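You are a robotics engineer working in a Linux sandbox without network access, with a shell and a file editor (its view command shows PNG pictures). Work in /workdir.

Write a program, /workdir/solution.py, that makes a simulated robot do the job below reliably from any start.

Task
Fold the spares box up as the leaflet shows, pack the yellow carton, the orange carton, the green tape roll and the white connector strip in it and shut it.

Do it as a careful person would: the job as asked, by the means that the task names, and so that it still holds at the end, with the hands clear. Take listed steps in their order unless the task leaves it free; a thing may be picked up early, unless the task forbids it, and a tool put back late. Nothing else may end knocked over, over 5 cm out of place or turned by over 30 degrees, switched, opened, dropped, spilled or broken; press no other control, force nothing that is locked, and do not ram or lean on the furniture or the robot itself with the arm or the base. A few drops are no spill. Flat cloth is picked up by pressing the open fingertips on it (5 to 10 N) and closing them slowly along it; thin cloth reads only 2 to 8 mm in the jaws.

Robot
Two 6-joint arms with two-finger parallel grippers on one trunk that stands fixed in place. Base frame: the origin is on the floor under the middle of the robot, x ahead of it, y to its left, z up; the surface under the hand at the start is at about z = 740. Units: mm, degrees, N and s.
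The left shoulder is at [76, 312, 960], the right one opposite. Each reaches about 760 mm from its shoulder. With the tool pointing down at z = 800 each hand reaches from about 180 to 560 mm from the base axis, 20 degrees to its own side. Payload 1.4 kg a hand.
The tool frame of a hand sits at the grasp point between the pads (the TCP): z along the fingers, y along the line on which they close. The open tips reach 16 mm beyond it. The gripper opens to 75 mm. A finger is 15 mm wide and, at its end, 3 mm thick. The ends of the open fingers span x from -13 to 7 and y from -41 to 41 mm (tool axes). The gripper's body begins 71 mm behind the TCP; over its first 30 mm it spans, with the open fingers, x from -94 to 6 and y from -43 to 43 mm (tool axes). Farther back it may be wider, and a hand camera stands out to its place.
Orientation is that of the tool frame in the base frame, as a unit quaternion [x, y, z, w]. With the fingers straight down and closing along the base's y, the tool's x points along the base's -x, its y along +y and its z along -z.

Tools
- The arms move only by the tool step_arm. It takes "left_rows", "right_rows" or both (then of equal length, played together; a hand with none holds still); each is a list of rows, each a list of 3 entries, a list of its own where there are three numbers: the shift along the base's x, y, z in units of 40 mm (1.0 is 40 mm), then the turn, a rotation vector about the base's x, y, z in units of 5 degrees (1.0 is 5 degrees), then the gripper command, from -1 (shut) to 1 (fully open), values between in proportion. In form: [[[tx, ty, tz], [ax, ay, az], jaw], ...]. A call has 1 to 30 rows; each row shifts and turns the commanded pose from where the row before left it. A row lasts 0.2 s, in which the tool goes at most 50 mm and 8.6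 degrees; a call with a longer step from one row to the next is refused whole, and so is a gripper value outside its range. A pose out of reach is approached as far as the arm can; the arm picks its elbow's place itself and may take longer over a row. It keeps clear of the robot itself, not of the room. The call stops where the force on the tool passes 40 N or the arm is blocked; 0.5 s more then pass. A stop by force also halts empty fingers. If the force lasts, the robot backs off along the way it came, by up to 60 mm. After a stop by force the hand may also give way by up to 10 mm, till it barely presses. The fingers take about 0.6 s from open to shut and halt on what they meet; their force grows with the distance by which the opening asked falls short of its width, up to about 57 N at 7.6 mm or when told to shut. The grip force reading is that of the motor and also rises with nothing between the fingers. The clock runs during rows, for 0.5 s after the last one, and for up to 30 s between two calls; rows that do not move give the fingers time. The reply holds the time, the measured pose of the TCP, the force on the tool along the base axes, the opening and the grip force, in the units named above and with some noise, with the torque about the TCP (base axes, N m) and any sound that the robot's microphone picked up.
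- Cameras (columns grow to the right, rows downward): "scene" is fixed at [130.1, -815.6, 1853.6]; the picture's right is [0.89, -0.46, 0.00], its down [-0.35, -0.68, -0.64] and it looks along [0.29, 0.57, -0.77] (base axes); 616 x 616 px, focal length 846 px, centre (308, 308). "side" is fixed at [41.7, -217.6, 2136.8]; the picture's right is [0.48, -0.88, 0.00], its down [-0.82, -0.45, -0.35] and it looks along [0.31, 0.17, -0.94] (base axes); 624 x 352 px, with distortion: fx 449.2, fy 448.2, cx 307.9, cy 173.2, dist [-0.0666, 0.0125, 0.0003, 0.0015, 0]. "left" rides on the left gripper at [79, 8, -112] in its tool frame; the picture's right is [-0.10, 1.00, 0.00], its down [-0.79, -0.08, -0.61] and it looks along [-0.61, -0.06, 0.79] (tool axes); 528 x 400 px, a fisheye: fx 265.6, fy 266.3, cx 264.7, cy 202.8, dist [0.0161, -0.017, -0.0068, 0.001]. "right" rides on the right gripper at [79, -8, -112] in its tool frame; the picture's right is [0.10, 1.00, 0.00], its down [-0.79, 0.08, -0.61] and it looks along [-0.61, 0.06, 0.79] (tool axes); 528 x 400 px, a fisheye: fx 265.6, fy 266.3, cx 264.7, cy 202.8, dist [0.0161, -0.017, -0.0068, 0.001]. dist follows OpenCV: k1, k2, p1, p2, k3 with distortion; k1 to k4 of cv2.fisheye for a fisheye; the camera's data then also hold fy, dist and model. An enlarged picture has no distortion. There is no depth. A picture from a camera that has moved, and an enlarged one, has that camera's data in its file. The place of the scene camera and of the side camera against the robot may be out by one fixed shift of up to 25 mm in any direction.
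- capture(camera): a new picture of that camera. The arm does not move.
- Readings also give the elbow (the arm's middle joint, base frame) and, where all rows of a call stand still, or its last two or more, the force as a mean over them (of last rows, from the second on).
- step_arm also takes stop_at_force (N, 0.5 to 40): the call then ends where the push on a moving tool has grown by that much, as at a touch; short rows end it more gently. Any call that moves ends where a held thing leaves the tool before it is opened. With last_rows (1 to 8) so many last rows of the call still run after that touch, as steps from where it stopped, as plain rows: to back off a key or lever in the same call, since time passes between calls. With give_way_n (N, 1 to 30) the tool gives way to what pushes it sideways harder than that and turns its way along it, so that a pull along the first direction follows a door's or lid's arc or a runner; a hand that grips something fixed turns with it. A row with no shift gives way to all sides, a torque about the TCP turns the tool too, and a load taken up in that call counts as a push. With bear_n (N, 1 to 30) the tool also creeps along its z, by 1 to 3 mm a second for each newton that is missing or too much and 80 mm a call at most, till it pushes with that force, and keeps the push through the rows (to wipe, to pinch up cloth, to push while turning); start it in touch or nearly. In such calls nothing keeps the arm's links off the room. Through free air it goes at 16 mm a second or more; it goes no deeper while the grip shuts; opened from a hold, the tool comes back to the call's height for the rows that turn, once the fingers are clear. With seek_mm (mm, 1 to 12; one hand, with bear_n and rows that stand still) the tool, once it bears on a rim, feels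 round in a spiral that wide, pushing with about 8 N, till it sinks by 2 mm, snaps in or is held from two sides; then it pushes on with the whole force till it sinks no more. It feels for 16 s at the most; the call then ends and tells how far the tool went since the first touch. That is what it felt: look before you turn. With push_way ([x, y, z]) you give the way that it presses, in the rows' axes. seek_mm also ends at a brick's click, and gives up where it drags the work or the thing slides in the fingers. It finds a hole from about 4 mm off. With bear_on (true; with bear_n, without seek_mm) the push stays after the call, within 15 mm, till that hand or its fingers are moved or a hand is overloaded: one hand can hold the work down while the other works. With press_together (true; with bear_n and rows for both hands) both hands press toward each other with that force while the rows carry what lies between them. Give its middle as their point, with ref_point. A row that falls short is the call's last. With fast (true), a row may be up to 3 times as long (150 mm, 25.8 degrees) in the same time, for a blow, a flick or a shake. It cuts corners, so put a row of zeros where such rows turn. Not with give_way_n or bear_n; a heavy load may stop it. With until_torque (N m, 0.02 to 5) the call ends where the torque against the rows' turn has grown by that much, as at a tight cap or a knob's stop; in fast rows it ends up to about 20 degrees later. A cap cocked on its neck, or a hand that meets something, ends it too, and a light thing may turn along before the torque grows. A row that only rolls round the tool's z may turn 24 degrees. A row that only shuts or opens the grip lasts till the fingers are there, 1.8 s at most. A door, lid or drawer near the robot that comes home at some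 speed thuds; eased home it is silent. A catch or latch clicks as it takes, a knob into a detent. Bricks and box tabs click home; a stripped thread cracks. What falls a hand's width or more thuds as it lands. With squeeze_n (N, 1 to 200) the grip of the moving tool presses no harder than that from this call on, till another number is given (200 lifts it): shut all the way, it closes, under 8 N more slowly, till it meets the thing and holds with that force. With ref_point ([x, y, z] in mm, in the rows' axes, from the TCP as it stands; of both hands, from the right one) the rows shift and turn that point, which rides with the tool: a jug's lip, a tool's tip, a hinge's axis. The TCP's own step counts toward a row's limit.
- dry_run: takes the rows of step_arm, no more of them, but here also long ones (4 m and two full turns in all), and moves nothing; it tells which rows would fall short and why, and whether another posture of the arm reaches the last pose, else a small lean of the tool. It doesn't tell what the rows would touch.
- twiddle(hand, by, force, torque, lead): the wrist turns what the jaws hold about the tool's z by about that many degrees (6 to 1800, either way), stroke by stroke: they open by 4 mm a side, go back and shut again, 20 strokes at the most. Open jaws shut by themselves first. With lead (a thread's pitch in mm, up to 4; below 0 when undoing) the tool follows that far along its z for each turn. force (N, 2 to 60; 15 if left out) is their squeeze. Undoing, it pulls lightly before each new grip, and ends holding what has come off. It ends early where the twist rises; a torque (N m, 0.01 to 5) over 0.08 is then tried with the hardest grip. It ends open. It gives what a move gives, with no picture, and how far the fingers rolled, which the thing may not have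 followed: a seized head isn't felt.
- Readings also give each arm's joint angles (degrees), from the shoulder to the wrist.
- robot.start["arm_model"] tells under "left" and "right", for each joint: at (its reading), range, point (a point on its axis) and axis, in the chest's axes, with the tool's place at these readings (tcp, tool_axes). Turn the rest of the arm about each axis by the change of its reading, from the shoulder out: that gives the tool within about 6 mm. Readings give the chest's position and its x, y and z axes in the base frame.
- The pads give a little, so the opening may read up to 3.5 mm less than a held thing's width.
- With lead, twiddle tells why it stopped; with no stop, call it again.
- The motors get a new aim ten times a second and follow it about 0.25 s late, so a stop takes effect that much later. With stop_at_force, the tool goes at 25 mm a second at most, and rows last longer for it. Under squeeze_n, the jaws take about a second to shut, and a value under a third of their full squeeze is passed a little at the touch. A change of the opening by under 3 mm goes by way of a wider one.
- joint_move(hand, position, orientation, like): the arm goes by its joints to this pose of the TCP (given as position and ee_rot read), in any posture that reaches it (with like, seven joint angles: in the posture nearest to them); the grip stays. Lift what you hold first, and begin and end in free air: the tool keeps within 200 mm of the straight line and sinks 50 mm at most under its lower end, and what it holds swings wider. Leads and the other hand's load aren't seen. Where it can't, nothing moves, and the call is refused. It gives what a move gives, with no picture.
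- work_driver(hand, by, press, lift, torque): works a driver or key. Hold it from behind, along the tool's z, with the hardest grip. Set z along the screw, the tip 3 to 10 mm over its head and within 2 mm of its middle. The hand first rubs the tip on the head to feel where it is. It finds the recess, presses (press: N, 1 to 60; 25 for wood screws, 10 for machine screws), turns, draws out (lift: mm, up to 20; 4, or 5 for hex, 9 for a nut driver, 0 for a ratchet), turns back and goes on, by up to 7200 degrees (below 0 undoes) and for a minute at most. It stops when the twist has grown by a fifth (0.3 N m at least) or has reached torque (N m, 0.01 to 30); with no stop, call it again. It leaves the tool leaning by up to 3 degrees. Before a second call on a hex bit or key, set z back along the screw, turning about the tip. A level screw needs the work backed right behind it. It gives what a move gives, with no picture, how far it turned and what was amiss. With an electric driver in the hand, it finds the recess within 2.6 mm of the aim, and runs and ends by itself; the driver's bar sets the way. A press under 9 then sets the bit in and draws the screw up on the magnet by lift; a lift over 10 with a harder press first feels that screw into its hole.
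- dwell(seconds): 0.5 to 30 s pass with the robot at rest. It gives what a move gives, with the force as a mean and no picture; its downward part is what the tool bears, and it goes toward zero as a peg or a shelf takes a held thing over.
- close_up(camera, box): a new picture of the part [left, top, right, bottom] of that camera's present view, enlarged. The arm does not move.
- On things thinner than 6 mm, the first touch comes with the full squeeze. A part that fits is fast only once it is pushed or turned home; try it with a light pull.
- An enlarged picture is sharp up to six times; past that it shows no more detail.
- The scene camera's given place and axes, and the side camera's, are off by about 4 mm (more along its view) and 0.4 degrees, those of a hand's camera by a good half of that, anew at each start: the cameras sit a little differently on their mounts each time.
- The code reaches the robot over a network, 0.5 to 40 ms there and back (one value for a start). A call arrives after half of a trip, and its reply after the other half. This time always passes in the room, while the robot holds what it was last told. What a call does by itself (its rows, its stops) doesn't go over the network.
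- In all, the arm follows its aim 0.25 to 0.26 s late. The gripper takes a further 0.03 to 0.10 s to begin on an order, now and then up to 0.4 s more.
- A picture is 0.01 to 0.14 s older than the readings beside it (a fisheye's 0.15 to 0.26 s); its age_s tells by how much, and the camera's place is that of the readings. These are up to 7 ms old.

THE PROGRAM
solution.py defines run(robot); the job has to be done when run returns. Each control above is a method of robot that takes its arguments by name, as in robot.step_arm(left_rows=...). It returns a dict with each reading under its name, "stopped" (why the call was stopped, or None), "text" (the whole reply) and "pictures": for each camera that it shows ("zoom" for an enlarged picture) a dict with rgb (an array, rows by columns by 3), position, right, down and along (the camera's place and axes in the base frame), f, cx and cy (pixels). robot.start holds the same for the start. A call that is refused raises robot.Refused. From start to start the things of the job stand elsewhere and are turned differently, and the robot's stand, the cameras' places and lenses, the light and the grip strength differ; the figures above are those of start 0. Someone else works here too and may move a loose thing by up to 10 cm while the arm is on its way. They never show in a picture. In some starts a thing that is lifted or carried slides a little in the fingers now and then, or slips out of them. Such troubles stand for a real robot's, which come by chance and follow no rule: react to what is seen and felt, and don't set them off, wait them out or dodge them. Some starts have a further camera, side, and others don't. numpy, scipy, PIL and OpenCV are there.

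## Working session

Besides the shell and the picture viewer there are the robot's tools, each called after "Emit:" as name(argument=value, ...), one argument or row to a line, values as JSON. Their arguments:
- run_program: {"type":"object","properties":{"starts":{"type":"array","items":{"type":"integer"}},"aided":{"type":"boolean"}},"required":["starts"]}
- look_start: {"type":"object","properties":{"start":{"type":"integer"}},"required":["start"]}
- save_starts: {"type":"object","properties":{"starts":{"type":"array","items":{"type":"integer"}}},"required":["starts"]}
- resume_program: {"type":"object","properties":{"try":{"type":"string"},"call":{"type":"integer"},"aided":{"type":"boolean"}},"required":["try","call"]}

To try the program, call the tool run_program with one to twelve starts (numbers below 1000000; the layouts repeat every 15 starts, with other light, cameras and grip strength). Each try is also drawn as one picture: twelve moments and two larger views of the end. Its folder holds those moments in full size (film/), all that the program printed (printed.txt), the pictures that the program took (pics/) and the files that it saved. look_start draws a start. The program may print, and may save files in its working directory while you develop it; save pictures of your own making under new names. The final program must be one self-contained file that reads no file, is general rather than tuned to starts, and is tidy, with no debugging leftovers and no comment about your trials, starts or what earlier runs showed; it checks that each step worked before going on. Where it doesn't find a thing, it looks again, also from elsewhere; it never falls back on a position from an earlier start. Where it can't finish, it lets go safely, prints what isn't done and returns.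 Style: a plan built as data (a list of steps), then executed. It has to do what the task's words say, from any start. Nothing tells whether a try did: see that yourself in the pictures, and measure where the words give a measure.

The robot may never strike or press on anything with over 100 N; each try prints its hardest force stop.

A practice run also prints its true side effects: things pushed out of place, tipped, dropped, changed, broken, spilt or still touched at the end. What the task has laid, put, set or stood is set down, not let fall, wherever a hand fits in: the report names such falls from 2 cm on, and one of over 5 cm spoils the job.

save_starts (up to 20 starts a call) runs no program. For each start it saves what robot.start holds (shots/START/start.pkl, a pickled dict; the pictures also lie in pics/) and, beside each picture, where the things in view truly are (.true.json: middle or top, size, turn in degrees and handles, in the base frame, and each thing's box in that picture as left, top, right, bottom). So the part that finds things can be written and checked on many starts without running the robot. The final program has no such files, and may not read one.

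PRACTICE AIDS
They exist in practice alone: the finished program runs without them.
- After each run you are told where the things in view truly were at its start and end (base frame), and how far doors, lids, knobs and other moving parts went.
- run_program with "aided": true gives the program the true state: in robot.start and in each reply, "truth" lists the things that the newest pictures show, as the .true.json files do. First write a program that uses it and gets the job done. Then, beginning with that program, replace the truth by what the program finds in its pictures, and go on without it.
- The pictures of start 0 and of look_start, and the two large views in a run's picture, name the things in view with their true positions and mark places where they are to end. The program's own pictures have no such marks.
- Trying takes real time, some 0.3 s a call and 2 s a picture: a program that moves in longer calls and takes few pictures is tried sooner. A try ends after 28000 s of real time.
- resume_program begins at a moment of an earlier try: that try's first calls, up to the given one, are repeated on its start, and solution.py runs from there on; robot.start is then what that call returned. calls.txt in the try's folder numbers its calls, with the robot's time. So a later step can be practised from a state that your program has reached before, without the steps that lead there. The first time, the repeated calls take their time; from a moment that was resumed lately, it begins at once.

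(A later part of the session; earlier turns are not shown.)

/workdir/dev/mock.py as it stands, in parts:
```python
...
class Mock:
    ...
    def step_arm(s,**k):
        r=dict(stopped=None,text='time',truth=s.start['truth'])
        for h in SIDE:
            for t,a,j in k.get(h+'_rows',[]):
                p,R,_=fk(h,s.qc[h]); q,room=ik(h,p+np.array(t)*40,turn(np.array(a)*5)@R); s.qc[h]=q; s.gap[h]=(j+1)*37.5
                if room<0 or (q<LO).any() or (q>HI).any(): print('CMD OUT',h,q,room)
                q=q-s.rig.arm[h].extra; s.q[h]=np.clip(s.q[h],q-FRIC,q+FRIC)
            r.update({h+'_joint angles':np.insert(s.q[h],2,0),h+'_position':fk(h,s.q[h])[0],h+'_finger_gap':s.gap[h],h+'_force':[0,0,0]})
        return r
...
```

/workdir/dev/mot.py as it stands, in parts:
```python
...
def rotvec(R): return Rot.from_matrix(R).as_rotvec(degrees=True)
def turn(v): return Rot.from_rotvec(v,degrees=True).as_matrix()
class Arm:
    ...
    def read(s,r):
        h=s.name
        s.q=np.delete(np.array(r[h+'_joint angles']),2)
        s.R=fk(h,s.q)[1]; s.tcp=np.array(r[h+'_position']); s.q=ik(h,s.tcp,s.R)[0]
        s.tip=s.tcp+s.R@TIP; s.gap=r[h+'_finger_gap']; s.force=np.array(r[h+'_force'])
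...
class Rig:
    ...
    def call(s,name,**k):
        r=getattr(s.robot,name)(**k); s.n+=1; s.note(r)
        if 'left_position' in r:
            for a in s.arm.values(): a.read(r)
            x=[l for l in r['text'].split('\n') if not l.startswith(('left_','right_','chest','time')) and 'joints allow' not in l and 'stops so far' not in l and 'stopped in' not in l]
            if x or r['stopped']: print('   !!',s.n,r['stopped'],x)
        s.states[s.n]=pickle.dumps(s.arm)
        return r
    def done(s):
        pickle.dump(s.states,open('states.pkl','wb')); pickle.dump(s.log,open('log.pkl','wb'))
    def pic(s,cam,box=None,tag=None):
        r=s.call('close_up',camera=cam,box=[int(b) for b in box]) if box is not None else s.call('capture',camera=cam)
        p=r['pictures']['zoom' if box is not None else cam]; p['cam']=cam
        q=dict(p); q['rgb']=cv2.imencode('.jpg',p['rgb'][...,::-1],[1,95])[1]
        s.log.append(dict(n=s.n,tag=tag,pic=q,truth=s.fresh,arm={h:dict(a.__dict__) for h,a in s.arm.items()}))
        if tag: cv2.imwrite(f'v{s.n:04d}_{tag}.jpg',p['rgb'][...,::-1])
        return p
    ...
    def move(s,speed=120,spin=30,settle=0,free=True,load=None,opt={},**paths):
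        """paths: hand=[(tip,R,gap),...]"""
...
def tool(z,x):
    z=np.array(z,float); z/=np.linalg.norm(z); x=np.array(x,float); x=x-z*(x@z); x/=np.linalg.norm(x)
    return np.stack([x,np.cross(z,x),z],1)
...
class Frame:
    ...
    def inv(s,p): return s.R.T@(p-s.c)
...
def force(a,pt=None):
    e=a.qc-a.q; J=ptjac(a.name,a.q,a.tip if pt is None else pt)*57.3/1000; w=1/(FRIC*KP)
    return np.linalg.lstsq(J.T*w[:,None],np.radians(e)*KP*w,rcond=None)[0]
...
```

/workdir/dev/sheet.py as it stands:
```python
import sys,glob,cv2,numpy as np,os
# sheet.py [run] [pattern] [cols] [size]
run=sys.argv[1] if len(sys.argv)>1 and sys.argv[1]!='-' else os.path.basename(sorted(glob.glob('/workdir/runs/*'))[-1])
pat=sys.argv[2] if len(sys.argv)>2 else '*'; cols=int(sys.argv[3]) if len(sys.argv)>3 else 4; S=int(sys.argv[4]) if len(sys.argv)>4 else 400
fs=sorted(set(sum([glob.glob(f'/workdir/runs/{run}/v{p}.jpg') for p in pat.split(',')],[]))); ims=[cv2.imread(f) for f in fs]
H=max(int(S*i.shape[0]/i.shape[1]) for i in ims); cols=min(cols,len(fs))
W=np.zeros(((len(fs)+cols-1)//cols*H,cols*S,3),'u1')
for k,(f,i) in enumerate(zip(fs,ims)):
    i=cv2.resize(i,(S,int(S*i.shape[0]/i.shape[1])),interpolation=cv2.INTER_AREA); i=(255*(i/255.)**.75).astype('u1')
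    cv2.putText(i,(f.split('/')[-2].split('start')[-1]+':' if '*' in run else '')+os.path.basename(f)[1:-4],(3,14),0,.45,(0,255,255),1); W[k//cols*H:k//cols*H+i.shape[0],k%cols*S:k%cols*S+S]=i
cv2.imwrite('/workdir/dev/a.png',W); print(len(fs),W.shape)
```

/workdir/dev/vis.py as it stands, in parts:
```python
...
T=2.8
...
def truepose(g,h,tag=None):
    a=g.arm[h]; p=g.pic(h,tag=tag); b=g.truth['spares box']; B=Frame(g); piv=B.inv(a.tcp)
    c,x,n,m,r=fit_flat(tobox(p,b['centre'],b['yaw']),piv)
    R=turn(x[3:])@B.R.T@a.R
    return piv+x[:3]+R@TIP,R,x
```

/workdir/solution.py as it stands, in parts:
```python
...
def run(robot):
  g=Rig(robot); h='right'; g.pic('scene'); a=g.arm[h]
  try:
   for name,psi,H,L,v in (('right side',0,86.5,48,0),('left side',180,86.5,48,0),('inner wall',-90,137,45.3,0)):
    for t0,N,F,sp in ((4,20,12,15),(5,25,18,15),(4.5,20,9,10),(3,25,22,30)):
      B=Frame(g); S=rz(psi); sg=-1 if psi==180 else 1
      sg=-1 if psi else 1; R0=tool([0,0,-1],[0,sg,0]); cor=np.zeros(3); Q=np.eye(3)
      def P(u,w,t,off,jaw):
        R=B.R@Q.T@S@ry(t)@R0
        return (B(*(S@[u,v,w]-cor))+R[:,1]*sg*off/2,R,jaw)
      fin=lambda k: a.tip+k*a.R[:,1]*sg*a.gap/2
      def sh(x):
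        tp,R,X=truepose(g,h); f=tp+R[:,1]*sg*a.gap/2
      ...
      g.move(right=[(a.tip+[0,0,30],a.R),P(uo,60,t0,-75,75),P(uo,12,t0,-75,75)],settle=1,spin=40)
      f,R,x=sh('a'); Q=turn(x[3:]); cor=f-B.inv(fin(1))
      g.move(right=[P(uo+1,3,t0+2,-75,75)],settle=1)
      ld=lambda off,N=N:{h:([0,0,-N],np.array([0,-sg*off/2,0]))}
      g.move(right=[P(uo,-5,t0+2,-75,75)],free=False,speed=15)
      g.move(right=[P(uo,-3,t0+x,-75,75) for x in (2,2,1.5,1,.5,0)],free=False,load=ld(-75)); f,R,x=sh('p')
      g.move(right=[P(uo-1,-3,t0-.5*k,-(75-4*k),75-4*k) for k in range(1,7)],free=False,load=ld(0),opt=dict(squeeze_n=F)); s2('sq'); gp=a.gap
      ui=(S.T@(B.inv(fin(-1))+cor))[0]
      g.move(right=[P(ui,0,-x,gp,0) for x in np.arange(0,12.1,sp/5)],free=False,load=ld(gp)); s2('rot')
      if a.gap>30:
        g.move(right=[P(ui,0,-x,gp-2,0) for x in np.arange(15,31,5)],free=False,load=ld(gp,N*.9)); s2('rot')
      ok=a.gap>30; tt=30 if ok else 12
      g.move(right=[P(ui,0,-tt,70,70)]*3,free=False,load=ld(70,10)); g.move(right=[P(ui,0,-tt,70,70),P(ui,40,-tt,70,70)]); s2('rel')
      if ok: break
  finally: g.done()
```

Emit:
run_program(
  starts=[10],
  aided=true,
)

```text
start 10: the program ran to its end; ended at 104 s after 70 calls; force stops 2, the hardest at 40 N; side effects: none; picture: runs/030_start10/film.png
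truly, at the start (base frame, mm): spares box middle [406.0, -265.0, 741.0], turned -2.0 degrees; yellow carton middle [363.0, 164.0, 749.0], turned -159.0 degrees; spares box inside top [406.0, -264.0, 743.0], turned -2.0 degrees; orange carton middle [494.0, 104.0, 749.0], turned -81.0 degrees; green tape roll middle [266.0, -46.0, 749.0], turned -94.0 degrees; white connector strip middle [290.0, 187.0, 748.0], turned -113.0 degrees; coffee grinder middle [445.0, 465.0, 808.0], turned -90.0 degrees; ring burr middle [305.0, 540.0, 752.0], turned -90.0 degrees; brass thumb nut middle [305.0, 465.0, 747.0], turned -90.0 degrees; spares box left back ear middle [299.0, -156.0, 741.0], turned to 0.0 degrees (shut 90.0, open 0.0); rusty burr middle [305.0, 375.0, 755.0], turned -90.0 degrees; hopper lid middle [420.0, 625.0, 754.0], turned -90.0 degrees; spares box left lid wing middle [313.0, -52.0, 741.0], turned to 0.0 degrees (shut 90.0, open 0.0); spares box back wall middle [409.0, -160.0, 741.0], turned to -0.0 degrees (shut 90.0, open 0.0); spares box left side middle [295.0, -261.0, 741.0], turned to 0.0 degrees (shut 90.0, open 0.0); spares box lid middle [413.0, -59.0, 741.0], turned to 0.0 degrees (shut 90.0, open 0.0)
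truly, at the end (base frame, mm): spares box middle [395.0, -265.0, 742.0], turned -4.0 degrees; yellow carton middle [363.0, 164.0, 749.0], turned -159.0 degrees; spares box inside top [395.0, -263.0, 743.0], turned -4.0 degrees; orange carton middle [494.0, 104.0, 749.0], turned -81.0 degrees; green tape roll middle [263.0, -45.0, 749.0], turned -94.0 degrees; white connector strip middle [290.0, 187.0, 748.0], turned -113.0 degrees; spares box wall top middle [385.0, -397.0, 742.0], turned to 5.4 degrees (shut 90.0, open 0.0); spares box inner wall middle [383.0, -424.0, 744.0], turned to -1.0 degrees (shut 90.0, open 0.0); spares box front wall middle [387.0, -370.0, 742.0], turned to -0.0 degrees (shut 90.0, open 0.0); spares box left front ear middle [277.0, -364.0, 746.0], turned to 0.3 degrees (shut 90.0, open 0.0); spares box right front ear middle [497.0, -380.0, 746.0], turned to 0.1 degrees (shut 90.0, open 0.0); spares box left side middle [285.0, -257.0, 746.0], turned to 11.2 degrees (shut 90.0, open 0.0); spares box right side middle [505.0, -273.0, 746.0], turned to 10.6 degrees (shut 90.0, open 0.0); coffee grinder middle [445.0, 465.0, 808.0], turned -90.0 degrees; ring burr middle [305.0, 540.0, 752.0], turned -90.0 degrees; brass thumb nut middle [305.0, 465.0, 747.0], turned -90.0 degrees
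truly, parts that move: spares box left back ear turns from 90 (shut) to 0 (open) degrees: 0 at the start, 0 to 0.3 on the way, 0.3 at the end; spares box left lid wing turns from 90 (shut) to 0 (open) degrees: 0 at the start, 0 to 0.1 on the way, 0.1 at the end; spares box back wall turns from 90 (shut) to 0 (open) degrees: -0 at the start, -0 to 0.2 on the way, 0.1 at the end; spares box left side turns from 90 (shut) to 0 (open) degrees: 0 at the start, 0 to 32.1 on the way, 11.2 at the end; spares box lid turns from 90 (shut) to 0 (open) degrees: 0 at the start, 0 to 0 on the way, 0 at the end; spares box right side turns from 90 (shut) to 0 (open) degrees: 0 at the start, 0 to 35.1 on the way, 10.6 at the end; spares box right back ear turns from 90 (shut) to 0 (open) degrees: 0 at the start, 0 to 0 on the way, 0 at the end; spares box right front ear turns from 90 (shut) to 0 (open) degrees: -0 at the start, -0 to 0.1 on the way, 0.1 at the end
15 p [134.7   3.1  -2.8] gap 75.0 rot [0.4 4.8 0.2]
16 sq gap 58.4 0.2 [74.   1.1 -1.3] tilt 2.6 [403.0, -265.0, 741.0]
17 rot gap 7.0 2.5 [82.3 -0.3 -1.5] tilt -9.3 [408.0, -267.0, 741.0]
19 rel gap 70.2 2.5 [73.2 -1.7 39.7] tilt -12.0 [407.0, -267.0, 742.0]
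33 p [136.7   0.5  -3.9] gap 74.8 rot [-0.2  4.9 -0. ]
34 sq gap 58.1 2.5 [75.1  1.  -5.7] tilt 3.2 [408.0, -267.0, 741.0]
35 rot gap 48.5 21.6 [82.  -0.8 -5. ] tilt -13.5 [408.0, -268.0, 741.0]
36 rot gap 43.9 35.1 [72.1 -2.9 -5.9] tilt -28.2 [397.0, -267.0, 741.0]
38 rel gap 69.9 10.6 [78.3 -1.9 41.7] tilt -30.4 [396.0, -267.0, 741.0]
48 p [140.5   0.6  -0.8] gap 73.5 rot [-0.2  2.2 -0.8]
   !! 49 stopped in row 8 (right hand): the force on the tool passed its limit at 40 N (the readings are from after the stop); the commanded pose is now the measured one []
49 sq gap 53.4 0.1 [82.8  5.4  0.4] tilt 0.4 [393.0, -266.0, 741.0]
50 rot gap 48.3 14.0 [87.5  5.4 -0.9] tilt -12.9 [394.0, -266.0, 741.0]
51 rot gap 45.8 32.1 [87.2  4.   0.6] tilt -31.1 [394.0, -266.0, 741.0]
53 rel gap 69.7 11.2 [81.9  1.5 37.9] tilt -30.0 [394.0, -266.0, 741.0]
   !! 64 stopped in row 3 (right hand): the force on the tool passed its limit at 40 N (the readings are from after the stop); the commanded pose is now the measured one []
65 p [182.4  -8.5  -6.5] gap 73.8 rot [-0.1  6.1 -0.4]
66 sq gap 68.9 -0.1 [115.1  -4.9  -5.2] tilt 3.0 [394.0, -266.0, 741.0]
67 rot gap 63.8 10.1 [115.7  -4.1  -5.5] tilt -11.6 [394.0, -265.0, 742.0]
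68 rot gap 34.7 -1.0 [121.6  -5.6  -7.4] tilt -28.4 [394.0, -266.0, 741.0]
70 rel gap 69.2 -1.0 [115.4  -0.6  38.2] tilt -29.7 [395.0, -265.0, 742.0]
```

```bash
cd /workdir; cp solution.py dev/exp_p1.py; python3 - <<'E'
s=open('solution.py').read()
s=s.replace("(('right side',0,86.5,48,0),('left side',180,86.5,48,0),('inner wall',-90,137,45.3,0)):","(('right side',0,86.5,48,0),('left side',180,86.5,48,0)):")
s=s.replace("((4,20,12,15),(5,25,18,15),(4.5,20,9,10),(3,25,22,30))","((4,16,7,15),) if psi else ((4,16,10,15),)")
a=s.index("      g.move(right=[P(ui,0,-x,gp,0)"); b=s.index("      g.move(right=[P(ui,0,-tt,70,70)]*3")
s=s[:a]+"""      def s3():
        tp,R,X=truepose(g,h); al=g.fresh.get(name,{}).get('now',0); fo=S.T@(tp+R[:,1]*sg*a.gap/2); fi=S.T@(tp-R[:,1]*sg*a.gap/2)
        print(g.n,'gap',a.gap,'ang',al,'in',fi[::2],'out',fo[::2],'lap %.1f'%(L*np.sin(np.radians(al))-fo[2]),'tilt %.1f'%rotvec(S.T@R@R0.T)[1],a.force,force(a,fin(-1)),r['right_gripper_force'])
      r=g.call('dwell',seconds=.5); s3(); bx=[290,140,350,185] if sg>0 else [185,135,245,180]; g.pic(h,bx,tag='z')
      for tt in (0,2,4,7,10,14,18):
        r=g.move(right=[P(ui,0,-tt,gp,0)],free=False,load=ld(gp)); s3()
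        if tt in (0,4,10): g.pic(h,bx,tag='z')
        if a.gap<30: break
      ok=1
"""+s[b:]
open('solution.py','w').write(s)
E
sed -i "s/h+'_force':\[0,0,0\]/h+'_force':[0,0,0],h+'_gripper_force':0/" dev/mock.py; python3 dev/mock.py 10 2>&1| tail -1 | cut -c1-150
```

```text
MOCK OK
```

Emit:
run_program(
  starts=[10],
  aided=true,
)

```text
start 10: the program ran to its end; ended at 65 s after 70 calls; force stops 0; side effects: none; picture: runs/031_start10/film.png
truly, at the start (base frame, mm): spares box middle [406.0, -265.0, 741.0], turned -2.0 degrees; yellow carton middle [363.0, 164.0, 749.0], turned -159.0 degrees; spares box inside top [406.0, -264.0, 743.0], turned -2.0 degrees; orange carton middle [494.0, 104.0, 749.0], turned -81.0 degrees; green tape roll middle [266.0, -46.0, 749.0], turned -94.0 degrees; white connector strip middle [290.0, 187.0, 748.0], turned -113.0 degrees; coffee grinder middle [445.0, 465.0, 808.0], turned -90.0 degrees; ring burr middle [305.0, 540.0, 752.0], turned -90.0 degrees; brass thumb nut middle [305.0, 465.0, 747.0], turned -90.0 degrees; spares box left back ear middle [299.0, -156.0, 741.0], turned to 0.0 degrees (shut 90.0, open 0.0); rusty burr middle [305.0, 375.0, 755.0], turned -90.0 degrees; hopper lid middle [420.0, 625.0, 754.0], turned -90.0 degrees; spares box left lid wing middle [313.0, -52.0, 741.0], turned to 0.0 degrees (shut 90.0, open 0.0); spares box back wall middle [409.0, -160.0, 741.0], turned to -0.0 degrees (shut 90.0, open 0.0); spares box left side middle [295.0, -261.0, 741.0], turned to 0.0 degrees (shut 90.0, open 0.0); spares box lid middle [413.0, -59.0, 741.0], turned to 0.0 degrees (shut 90.0, open 0.0)
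truly, at the end (base frame, mm): spares box middle [398.0, -268.0, 742.0], turned -3.0 degrees; yellow carton middle [363.0, 164.0, 749.0], turned -159.0 degrees; spares box inside top [399.0, -266.0, 743.0], turned -3.0 degrees; orange carton middle [494.0, 104.0, 749.0], turned -81.0 degrees; green tape roll middle [265.0, -46.0, 749.0], turned -93.0 degrees; white connector strip middle [290.0, 187.0, 748.0], turned -113.0 degrees; spares box left side middle [288.0, -262.0, 742.0], turned to 0.1 degrees (shut 90.0, open 0.0); spares box left back ear middle [294.0, -157.0, 742.0], turned to 0.2 degrees (shut 90.0, open 0.0); spares box left front ear middle [282.0, -369.0, 742.0], turned to 0.0 degrees (shut 90.0, open 0.0); spares box back wall middle [404.0, -163.0, 742.0], turned to -0.0 degrees (shut 90.0, open 0.0); spares box front wall middle [392.0, -374.0, 742.0], turned to 0.0 degrees (shut 90.0, open 0.0); spares box wall top middle [391.0, -401.0, 742.0], turned to 0.0 degrees (shut 90.0, open 0.0); spares box inner wall middle [389.0, -428.0, 742.0], turned to -0.0 degrees (shut 90.0, open 0.0); coffee grinder middle [445.0, 465.0, 808.0], turned -90.0 degrees; ring burr middle [305.0, 540.0, 752.0], turned -90.0 degrees; brass thumb nut middle [305.0, 465.0, 747.0], turned -90.0 degrees
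truly, parts that move: spares box left back ear turns from 90 (shut) to 0 (open) degrees: 0 at the start, 0 to 0.2 on the way, 0.2 at the end; spares box left lid wing turns from 90 (shut) to 0 (open) degrees: 0 at the start, 0 to 0 on the way, 0 at the end; spares box back wall turns from 90 (shut) to 0 (open) degrees: -0 at the start, -0 to 0.1 on the way, -0 at the end; spares box left side turns from 90 (shut) to 0 (open) degrees: 0 at the start, 0 to 7.6 on the way, 0.1 at the end; spares box lid turns from 90 (shut) to 0 (open) degrees: 0 at the start, 0 to 0 on the way, 0 at the end; spares box right side turns from 90 (shut) to 0 (open) degrees: 0 at the start, 0 to 15.2 on the way, 0.1 at the end; spares box right back ear turns from 90 (shut) to 0 (open) degrees: 0 at the start, 0 to 0.1 on the way, 0.1 at the end; spares box right front ear turns from 90 (shut) to 0 (open) degrees: -0 at the start, -0 to -0 on the way, 0 at the end
15 p [134.8   2.6  -2.7] gap 75.1 rot [0.3 4.3 0.1]
16 sq gap 60.3 0.3 [74.1  1.5 -0.7] tilt 2.2 [405.0, -265.0, 741.0]
18 gap 60.3 ang 0.3 in [73.5 -0.4] out [133.8  -2.9] lap 3.2 tilt 2.4 [ 5.6  0.4 13.1] [ -0.8  -0.8 -15.7] 8.4
21 gap 60.6 ang 3.0 in [73.6 -1.5] out [134.2  -2. ] lap 4.5 tilt 0.5 [ 7.   0.9 13.3] [  0.4  -1.6 -15.3] 8.4
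24 gap 60.5 ang 6.0 in [73.6 -3.2] out [134.   -1.7] lap 6.7 tilt -1.4 [ 6.8  0.4 13.3] [  0.2  -1.6 -14.6] 7.8
26 gap 60.2 ang 8.7 in [73.7 -4.1] out [133.8  -0.8] lap 8.1 tilt -3.1 [ 7.   0.9 13.1] [  0.4  -1.4 -14.7] 6.8
29 gap 57.9 ang 11.4 in [76.4 -5.9] out [134.   -0.1] lap 9.6 tilt -5.8 [ 4.4  1.1 12.9] [  0.4  -1.3 -14.8] 9.1
31 gap 57.5 ang 15.2 in [76.8 -7.6] out [133.7   0.6] lap 11.9 tilt -8.3 [ 6.7 -0.7 12.8] [  0.6  -0.4 -16.8] 8.0
34 gap 33.0 ang 0.1 in [78.4  0.5] out [110.5   7.9] lap -7.8 tilt -13.1 [ 3.1  0.3 13.2] [  1.3  -0.4 -15.5] 0.1
36 gap 13.4 ang 0.1 in [78.8  0.7] out [91.6  4.4] lap -4.3 tilt -16.0 [ 3.1 -1.4 10.5] [  1.8  -0.4 -14.9] 0.1
38 rel gap 69.3 0.1 [74.9  0.5 37.9] tilt -18.3 [409.0, -268.0, 741.0]
51 p [137.    1.4  -2.5] gap 73.4 rot [ 0.4  3.8 -0.3]
52 sq gap 61.3 0.2 [76.7  5.3 -3.1] tilt 1.5 [408.0, -268.0, 741.0]
54 gap 61.3 ang 0.2 in [72.2  0.1] out [133.4  -2. ] lap 2.1 tilt 1.9 [-6.   0.4 18.8] [  1.3   1.8 -17.3] 4.1
57 gap 61.3 ang 2.5 in [72.1 -0.5] out [133.4  -0.8] lap 2.9 tilt 0.3 [-3.7 -4.4 16.3] [  0.2   2.8 -20.3] 4.2
60 gap 61.4 ang 5.1 in [71.7 -1.1] out [133.1   0.5] lap 3.8 tilt -1.5 [-4.2 -4.  16.7] [ -0.3   2.7 -18.5] 3.8
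62 gap 61.0 ang 7.6 in [71.8 -2. ] out [132.7   1.4] lap 5.0 tilt -3.2 [-4.   0.4 15.6] [ -0.8   1.2 -13.7] 2.9
65 gap 39.2 ang 0.1 in [73.9  0.6] out [112.9   4.6] lap -4.5 tilt -5.8 [-1.6 -0.4 13.7] [ -1.6   0.5 -11. ] 0.1
67 gap 21.3 ang 0.1 in [74.5  0.2] out [95.6  3.2] lap -3.1 tilt -8.0 [ 0.1 -0.8 12.2] [ -2.1   0.5 -10.2] 1.1
70 rel gap 70.0 0.1 [73.   0.3 42.7] tilt -9.5 [398.0, -268.0, 742.0]
```

```bash
cd /workdir; python3 dev/sheet.py - '*' 4 380
```

```text
8 (760, 1520, 3)
```

View /workdir/dev/a.png

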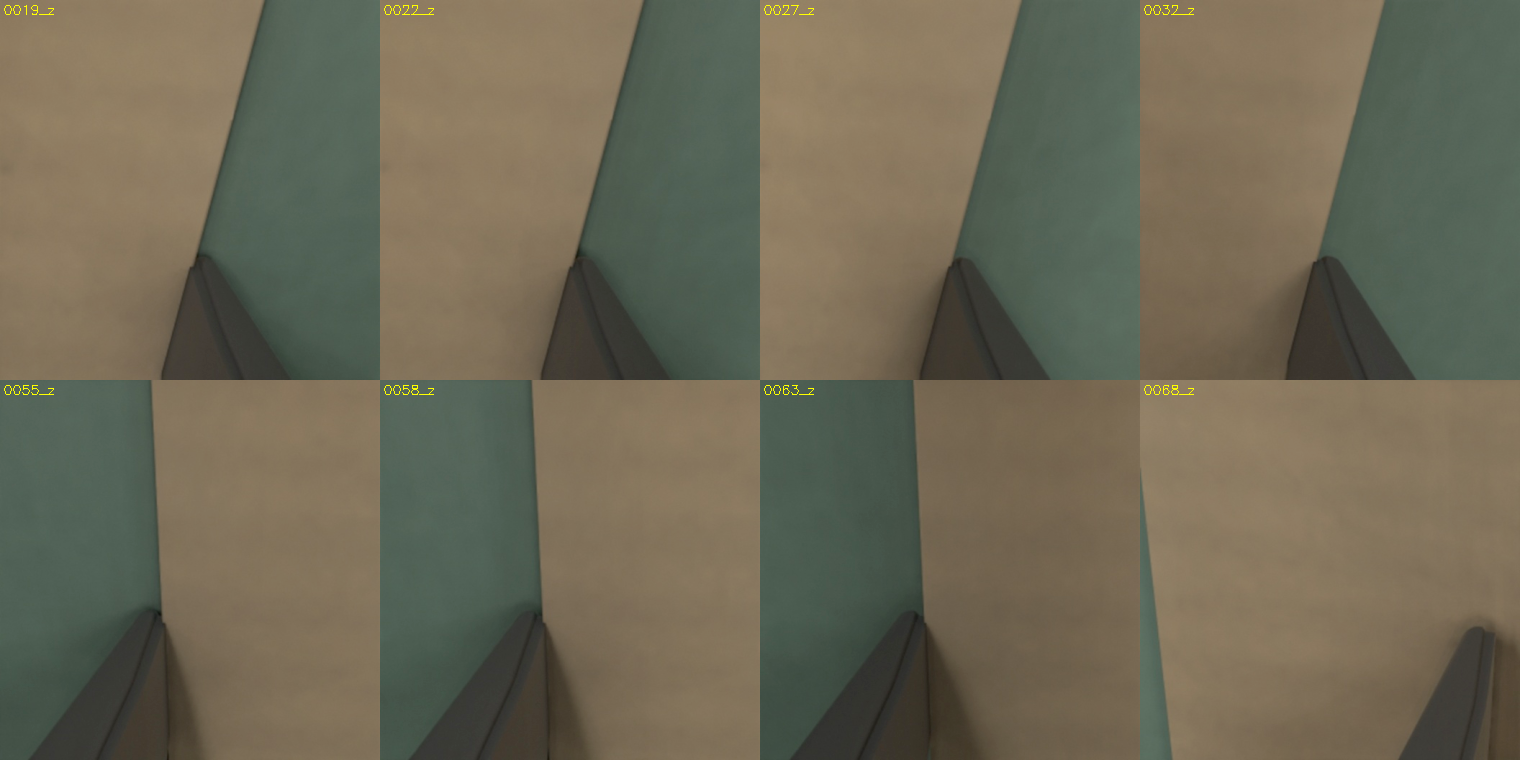

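```bash
cd /workdir; cat > solution.py <<'E'
import sys
sys.path.insert(0,'/workdir/dev')
from vis import *
def run(robot):
  g=Rig(robot,('030_start10',70)); h='right'; g.pic('scene'); a=g.arm[h]
  try:
   for name,psi,H,L,v,ui,N,F,TM in (('right side',0,86.5,48,0,78,14,9,42),('left side',180,86.5,48,0,68,16,9,36)):
      B=Frame(g); S=rz(psi); sg=-1 if psi==180 else 1
      R0=tool([0,0,-1],[0,sg,0]); cor=np.array([.7,-.7,-2.5]); Q=turn([-1.6,-1,2.4])
      def P(u,w,t,off,jaw):
        R=B.R@Q.T@S@ry(t)@R0
        return (B(*(S@[u,v,w]-cor))+R[:,1]*sg*off/2,R,jaw)
      fin=lambda k: a.tip+k*a.R[:,1]*sg*a.gap/2
      def s2(x): print(g.n,x,'gap',a.gap,g.fresh.get(name,{}).get('now'),S.T@(B.inv(fin(-1))+cor),'tilt %.1f'%rotvec(S.T@Q@B.R.T@a.R@R0.T)[1],g.fresh['spares box']['centre'])
      ld=lambda off,N=N:{h:([0,0,-N],np.array([0,-sg*off/2,0]))}
      G0=min(75,H+L+8-ui)
      g.move(right=[(a.tip+[0,0,40],a.R),P(ui,70,0,G0,G0),P(ui,6,0,G0,G0)],settle=1,spin=40)
      g.move(right=[P(ui,0,0,G0,G0)],free=False,speed=15)
      g.move(right=[P(ui,0,0,G0,G0)],free=False,load=ld(G0)); gp=G0-6
      for k in range(5):
        g.move(right=[P(ui,0,0,gp-4,0)]*6,free=False,load=ld(gp),opt=dict(squeeze_n=F)); s2('sq'); gp=a.gap
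        if gp<H-ui+12: break
        g.move(right=[P(ui,0,-x,gp-x/6,0) for x in np.arange(6,TM+1,6)],free=False,load=ld(gp)); s2('rot')
        g.move(right=[P(ui,0,-TM,G0,G0)]*2+[P(ui,0,-x,G0,G0) for x in np.arange(TM-6,-1,-6)],free=False,load=ld(G0)); s2('back')
      for th in (0,20,40,55) if psi==0 else (0,40):
        B=Frame(g); G=lambda th,gap,r=14:P(H-r*np.sin(np.radians(th)),1.4+r*np.cos(np.radians(th)),-th,0,gap)
        g.move(right=[G(0,0)]*6,opt=dict(squeeze_n=40)); s2('grip')
        if th: g.move(right=[G(x,0) for x in np.linspace(0,th,7)],free=False,load=ld(0,4)); s2(th)
        g.move(right=[G(th-15,8),G(th-25,20,20),G(th*.2,50,28),G(0,70,28)]); s2('open')
      g.call('dwell',seconds=30); s2('dw')
      g.pic(h,tag='end')
  finally: g.done()
E
python3 dev/mock.py 10 2>&1| tail -1 | cut -c1-150
```

```text
ValueError: reach right [ 488.1 -271.9  762. ] [ -3.3  86.5  13.8 105.6  87.2  92.1] -0.06754334352979185
```

```bash
cd /workdir; sed -i 's/G(th-15,8),G(th-25,20,20)/G(max(th-15,0),8),G(max(0,th-25),20,20)/' solution.py; python3 dev/mock.py 10 2>&1| tail -1 | cut -c1-150
```

```text
MOCK OK
```

Emit:
resume_program(
  try="030_start10",
  call=70,
  aided=true,
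)

```text
start 10: the program ran to its end; ended at 260 s after 43 calls; force stops 4, the hardest at 42 N; side effects: none; picture: runs/032_start10/film.png
truly, at the start (base frame, mm): spares box middle [406.0, -265.0, 741.0], turned -2.0 degrees; yellow carton middle [363.0, 164.0, 749.0], turned -159.0 degrees; spares box inside top [406.0, -264.0, 743.0], turned -2.0 degrees; orange carton middle [494.0, 104.0, 749.0], turned -81.0 degrees; green tape roll middle [266.0, -46.0, 749.0], turned -94.0 degrees; white connector strip middle [290.0, 187.0, 748.0], turned -113.0 degrees; coffee grinder middle [445.0, 465.0, 808.0], turned -90.0 degrees; ring burr middle [305.0, 540.0, 752.0], turned -90.0 degrees; brass thumb nut middle [305.0, 465.0, 747.0], turned -90.0 degrees; spares box left back ear middle [299.0, -156.0, 741.0], turned to 0.0 degrees (shut 90.0, open 0.0); rusty burr middle [305.0, 375.0, 755.0], turned -90.0 degrees; hopper lid middle [420.0, 625.0, 754.0], turned -90.0 degrees; spares box left lid wing middle [313.0, -52.0, 741.0], turned to 0.0 degrees (shut 90.0, open 0.0); spares box back wall middle [409.0, -160.0, 741.0], turned to -0.0 degrees (shut 90.0, open 0.0); spares box left side middle [295.0, -261.0, 741.0], turned to 0.0 degrees (shut 90.0, open 0.0); spares box lid middle [413.0, -59.0, 741.0], turned to 0.0 degrees (shut 90.0, open 0.0)
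truly, at the end (base frame, mm): spares box middle [438.0, -253.0, 742.0], turned -2.0 degrees; yellow carton middle [363.0, 164.0, 749.0], turned -159.0 degrees; spares box inside top [438.0, -251.0, 743.0], turned -2.0 degrees; orange carton middle [494.0, 104.0, 749.0], turned -81.0 degrees; green tape roll middle [261.0, -45.0, 749.0], turned -94.0 degrees; white connector strip middle [290.0, 187.0, 748.0], turned -113.0 degrees; spares box left side middle [327.0, -249.0, 745.0], turned to 9.4 degrees (shut 90.0, open 0.0); spares box left back ear middle [332.0, -143.0, 746.0], turned to 1.2 degrees (shut 90.0, open 0.0); spares box left front ear middle [323.0, -356.0, 746.0], turned to 1.2 degrees (shut 90.0, open 0.0); spares box back wall middle [442.0, -147.0, 742.0], turned to -0.0 degrees (shut 90.0, open 0.0); spares box front wall middle [433.0, -359.0, 742.0], turned to 0.6 degrees (shut 90.0, open 0.0); spares box wall top middle [432.0, -386.0, 742.0], turned to 5.6 degrees (shut 90.0, open 0.0); spares box inner wall middle [431.0, -413.0, 745.0], turned to -0.7 degrees (shut 90.0, open 0.0); coffee grinder middle [445.0, 465.0, 808.0], turned -90.0 degrees; ring burr middle [305.0, 540.0, 752.0], turned -90.0 degrees; spares box right side middle [547.0, -258.0, 750.0], turned to 21.0 degrees (shut 90.0, open 0.0)
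truly, parts that move: spares box left back ear turns from 90 (shut) to 0 (open) degrees: 0 at the start, 0 to 1.2 on the way, 1.2 at the end; spares box left lid wing turns from 90 (shut) to 0 (open) degrees: 0 at the start, 0 to 0.6 on the way, 0.6 at the end; spares box back wall turns from 90 (shut) to 0 (open) degrees: -0 at the start, -0 to 3.3 on the way, -0 at the end; spares box left side turns from 90 (shut) to 0 (open) degrees: 0 at the start, 0 to 32.1 on the way, 9.4 at the end; spares box lid turns from 90 (shut) to 0 (open) degrees: 0 at the start, 0 to 0 on the way, 0 at the end; spares box right side turns from 90 (shut) to 0 (open) degrees: 0 at the start, 0 to 61.3 on the way, 21 at the end; spares box right back ear turns from 90 (shut) to 0 (open) degrees: 0 at the start, 0 to 0.2 on the way, 0.2 at the end; spares box right front ear turns from 90 (shut) to 0 (open) degrees: -0 at the start, -0 to 0.1 on the way, 0.1 at the end
76 sq gap 45.2 13.0 [87.5 -1.5  0. ] tilt -1.5 [392.0, -264.0, 741.0]
77 rot gap 44.1 54.4 [74.1 -3.4 -3.5] tilt -42.1 [385.0, -263.0, 741.0]
78 back gap 65.0 18.0 [80.5 -3.6 -0.8] tilt -0.5 [386.0, -263.0, 742.0]
79 sq gap 40.7 19.8 [86.3 -3.1  1.4] tilt -2.3 [388.0, -263.0, 741.0]
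80 rot gap 40.0 61.3 [75.8 -3.6 -1.3] tilt -42.9 [387.0, -262.0, 741.0]
   !! 81 stopped in row 2 (right hand): the force on the tool passed its limit at 40 N (the readings are from after the stop); the commanded pose is now the measured one []
81 back gap 54.2 28.6 [81.6 -1.5  3.8] tilt -45.4 [386.0, -262.0, 741.0]
82 sq gap 22.4 11.2 [89.6 -4.4 -1.6] tilt 0.0 [392.0, -263.0, 758.0]
83 rot gap 0.0 13.4 [82.8 -5.  -5. ] tilt -41.2 [392.0, -263.0, 749.0]
84 back gap 63.8 12.2 [90.8 -4.1 -1.4] tilt -2.0 [393.0, -264.0, 759.0]
85 sq gap 18.7 10.2 [87.4 -2.8 -0.8] tilt -2.1 [390.0, -263.0, 755.0]
86 grip gap 0.2 20.6 [72.7 -0.4  2.4] tilt 2.9 [383.0, -262.0, 741.0]
87 open gap 69.8 20.7 [41.3  0.1 20.1] tilt 2.6 [398.0, -265.0, 741.0]
88 grip gap 0.1 20.5 [78.7 -1.4  4.3] tilt 1.9 [398.0, -265.0, 741.0]
89 20 gap 0.1 20.6 [65.6 -4.2  0.7] tilt -15.9 [390.0, -263.0, 741.0]
90 open gap 69.7 20.5 [45.   0.9 22. ] tilt 2.1 [402.0, -266.0, 741.0]
91 grip gap 0.0 20.5 [80.  -1.1  6.2] tilt 2.2 [403.0, -266.0, 741.0]
92 40 gap 0.0 20.6 [66.9 -1.4 -0.3] tilt -37.5 [397.0, -264.0, 741.0]
93 open gap 70.2 20.6 [40.5 -0.1 20.7] tilt 2.1 [400.0, -264.0, 741.0]
94 grip gap 3.9 20.5 [72.8 -0.8  4.3] tilt 2.7 [400.0, -264.0, 741.0]
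95 55 gap 0.0 20.6 [67.6 -0.3 -0.6] tilt -53.5 [396.0, -262.0, 741.0]
96 open gap 69.8 20.6 [40.  -2.7 20.6] tilt 2.7 [396.0, -262.0, 741.0]
97 dw gap 69.8 20.6 [42.  -2.8 20.6] tilt 2.6 [396.0, -262.0, 741.0]
   !! 105 stopped in row 4 (right hand): the force on the tool passed its limit at 42 N (the readings are from after the stop); the commanded pose is now the measured one []
106 sq gap 29.8 4.3 [75.3  2.5 -1.2] tilt 1.7 [427.0, -258.0, 748.0]
107 grip gap 0.0 9.4 [89.5 -0.  10.7] tilt -0.9 [440.0, -253.0, 741.0]
108 open gap 70.2 9.4 [54.4  5.2 24.9] tilt -0.5 [440.0, -253.0, 741.0]
109 grip gap 0.0 9.4 [90.3  0.4 10.1] tilt -1.0 [440.0, -253.0, 741.0]
110 40 gap 0.0 9.4 [78.8  2.8  3.5] tilt -39.9 [440.0, -253.0, 741.0]
111 open gap 70.4 9.4 [58.2  2.9 25.2] tilt -1.0 [438.0, -253.0, 742.0]
112 dw gap 70.4 9.4 [59.1  2.2 25.7] tilt -0.8 [438.0, -253.0, 742.0]
```

```bash
cd /workdir; cat > solution.py <<'E'
import sys
sys.path.insert(0,'/workdir/dev')
from vis import *
sn=lambda a:np.sin(np.radians(a)); cs=lambda a:np.cos(np.radians(a))
def run(robot):
  g=Rig(robot,('030_start10',70)); h='right'; g.pic('scene'); a=g.arm[h]
  try:
   for name,psi,H,L,v,t0,ths in (('right side',0,86.5,48,0,15,(0,20,40,55)),('left side',180,86.5,48,0,22,(40,40))):
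      B=Frame(g); S=rz(psi); sg=-1 if psi==180 else 1
      R0=tool([0,0,-1],[0,sg,0]); cor=np.zeros(3); Q=np.eye(3)
      def P(u,w,t,off,jaw):
        R=B.R@Q.T@S@ry(t)@R0
        return (B(*(S@[u,v,w]-cor))+R[:,1]*sg*off/2,R,jaw)
      fin=lambda k: a.tip+k*a.R[:,1]*sg*a.gap/2
      def s2(x): print(g.n,x,'gap',a.gap,g.fresh.get(name,{}).get('now'),S.T@(B.inv(fin(1))+cor),'tilt %.1f'%rotvec(S.T@Q@B.R.T@a.R@R0.T)[1],g.fresh['spares box']['centre'],g.fresh['spares box']['tilt'])
      g.move(right=[(a.tip+[0,0,40],a.R),P(H+L+5,70,t0,-60,60),P(H+L+5,20,t0,-60,60)],spin=40)
      tp,R,x=truepose(g,h,'a'); Q=turn(x[3:]); cor=tp-B.inv(a.tip); print(x)
      g.move(right=[P(H+L+5,5,t0,-60,60),P(H+L,-3,t0,-60,60)],speed=30); s2('dn')
      g.move(right=[P(H+L-2,-3,t0,-x,x) for x in (50,40,30,24,20)],free=False,opt=dict(squeeze_n=25)); s2('sq'); s=10
      def E(al,t): return P(H+L*cs(al)-s*sn(t),L*sn(al)-s*cs(t)-2,t,-max(0,s/np.tan(np.radians(min(89,al+t)))),0)
      g.move(right=[E(al,t0*(90-al)/75) for al in (15,20,28,36,45,55,65,75,83,90)],free=False); s2('up'); g.pic(h,tag='up')
      G=lambda th,gap,r=16:P(H-r*sn(th),r*cs(th),-th,0,gap)
      g.move(right=[G(0,9,38)]*2+[G(0,9)],speed=50); s2('slide')
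      for th in ths:
        B=Frame(g)
        g.move(right=[G(-5,x) for x in np.linspace(a.gap,0,4)]+[G(0,0)]*3,opt=dict(squeeze_n=45)); s2('grip')
        if th: g.move(right=[G(x,0) for x in np.linspace(0,th,7)],free=False); s2(th)
        g.move(right=[G(max(th-30,-5),0),G(max(-5,th-35),20,18),G(0,60,20)]); s2('open')
      g.call('dwell',seconds=30); s2('dw')
      g.pic(h,tag='end')
  finally: g.done()
E
python3 dev/mock.py 10 2>&1| tail -1 | cut -c1-150
```

```text
ValueError: reach right [ 504.3 -273.7  817.8] [-3.  61.  47.1 88.1 96.1 76.4] 21.62346454822182
```

```bash
cd /workdir; ls; ls dev; wc -l dev/*.py solution.py; cat solution.py
```

```text
dev
pics
runs
shots
solution.py
start0
D.pkl
__pycache__
a.png
col.py
exp_fold.py
exp_p1.py
exp_pinch.py
g.py
id.py
id2.py
kin.py
kin0.py
mock.py
mot.py
ov.png
ov.py
p
rect.py
sheet.py
t.py
t2.py
top.py
vis.py
   26 dev/col.py
   24 dev/exp_fold.py
   35 dev/exp_p1.py
   32 dev/exp_pinch.py
   15 dev/g.py
   26 dev/id.py
   15 dev/id2.py
   35 dev/kin.py
   15 dev/kin0.py
   32 dev/mock.py
  159 dev/mot.py
   17 dev/ov.py
   25 dev/rect.py
   11 dev/sheet.py
   20 dev/t.py
   23 dev/t2.py
   21 dev/top.py
   82 dev/vis.py
   31 solution.py
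  644 total
import sys
sys.path.insert(0,'/workdir/dev')
from vis import *
sn=lambda a:np.sin(np.radians(a)); cs=lambda a:np.cos(np.radians(a))
def run(robot):
  g=Rig(robot,('030_start10',70)); h='right'; g.pic('scene'); a=g.arm[h]
  try:
   for name,psi,H,L,v,t0,ths in (('right side',0,86.5,48,0,15,(0,20,40,55)),('left side',180,86.5,48,0,22,(40,40))):
      B=Frame(g); S=rz(psi); sg=-1 if psi==180 else 1
      R0=tool([0,0,-1],[0,sg,0]); cor=np.zeros(3); Q=np.eye(3)
      def P(u,w,t,off,jaw):
        R=B.R@Q.T@S@ry(t)@R0
        return (B(*(S@[u,v,w]-cor))+R[:,1]*sg*off/2,R,jaw)
      fin=lambda k: a.tip+k*a.R[:,1]*sg*a.gap/2
      def s2(x): print(g.n,x,'gap',a.gap,g.fresh.get(name,{}).get('now'),S.T@(B.inv(fin(1))+cor),'tilt %.1f'%rotvec(S.T@Q@B.R.T@a.R@R0.T)[1],g.fresh['spares box']['centre'],g.fresh['spares box']['tilt'])
      g.move(right=[(a.tip+[0,0,40],a.R),P(H+L+5,70,t0,-60,60),P(H+L+5,20,t0,-60,60)],spin=40)
      tp,R,x=truepose(g,h,'a'); Q=turn(x[3:]); cor=tp-B.inv(a.tip); print(x)
      g.move(right=[P(H+L+5,5,t0,-60,60),P(H+L,-3,t0,-60,60)],speed=30); s2('dn')
      g.move(right=[P(H+L-2,-3,t0,-x,x) for x in (50,40,30,24,20)],free=False,opt=dict(squeeze_n=25)); s2('sq'); s=10
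      def E(al,t): return P(H+L*cs(al)-s*sn(t),L*sn(al)-s*cs(t)-2,t,-max(0,s/np.tan(np.radians(min(89,al+t)))),0)
      g.move(right=[E(al,t0*(90-al)/75) for al in (15,20,28,36,45,55,65,75,83,90)],free=False); s2('up'); g.pic(h,tag='up')
      G=lambda th,gap,r=16:P(H-r*sn(th),r*cs(th),-th,0,gap)
      g.move(right=[G(0,9,38)]*2+[G(0,9)],speed=50); s2('slide')
      for th in ths:
        B=Frame(g)
        g.move(right=[G(-5,x) for x in np.linspace(a.gap,0,4)]+[G(0,0)]*3,opt=dict(squeeze_n=45)); s2('grip')
        if th: g.move(right=[G(x,0) for x in np.linspace(0,th,7)],free=False); s2(th)
        g.move(right=[G(max(th-30,-5),0),G(max(-5,th-35),20,18),G(0,60,20)]); s2('open')
      g.call('dwell',seconds=30); s2('dw')
      g.pic(h,tag='end')
  finally: g.done()
```

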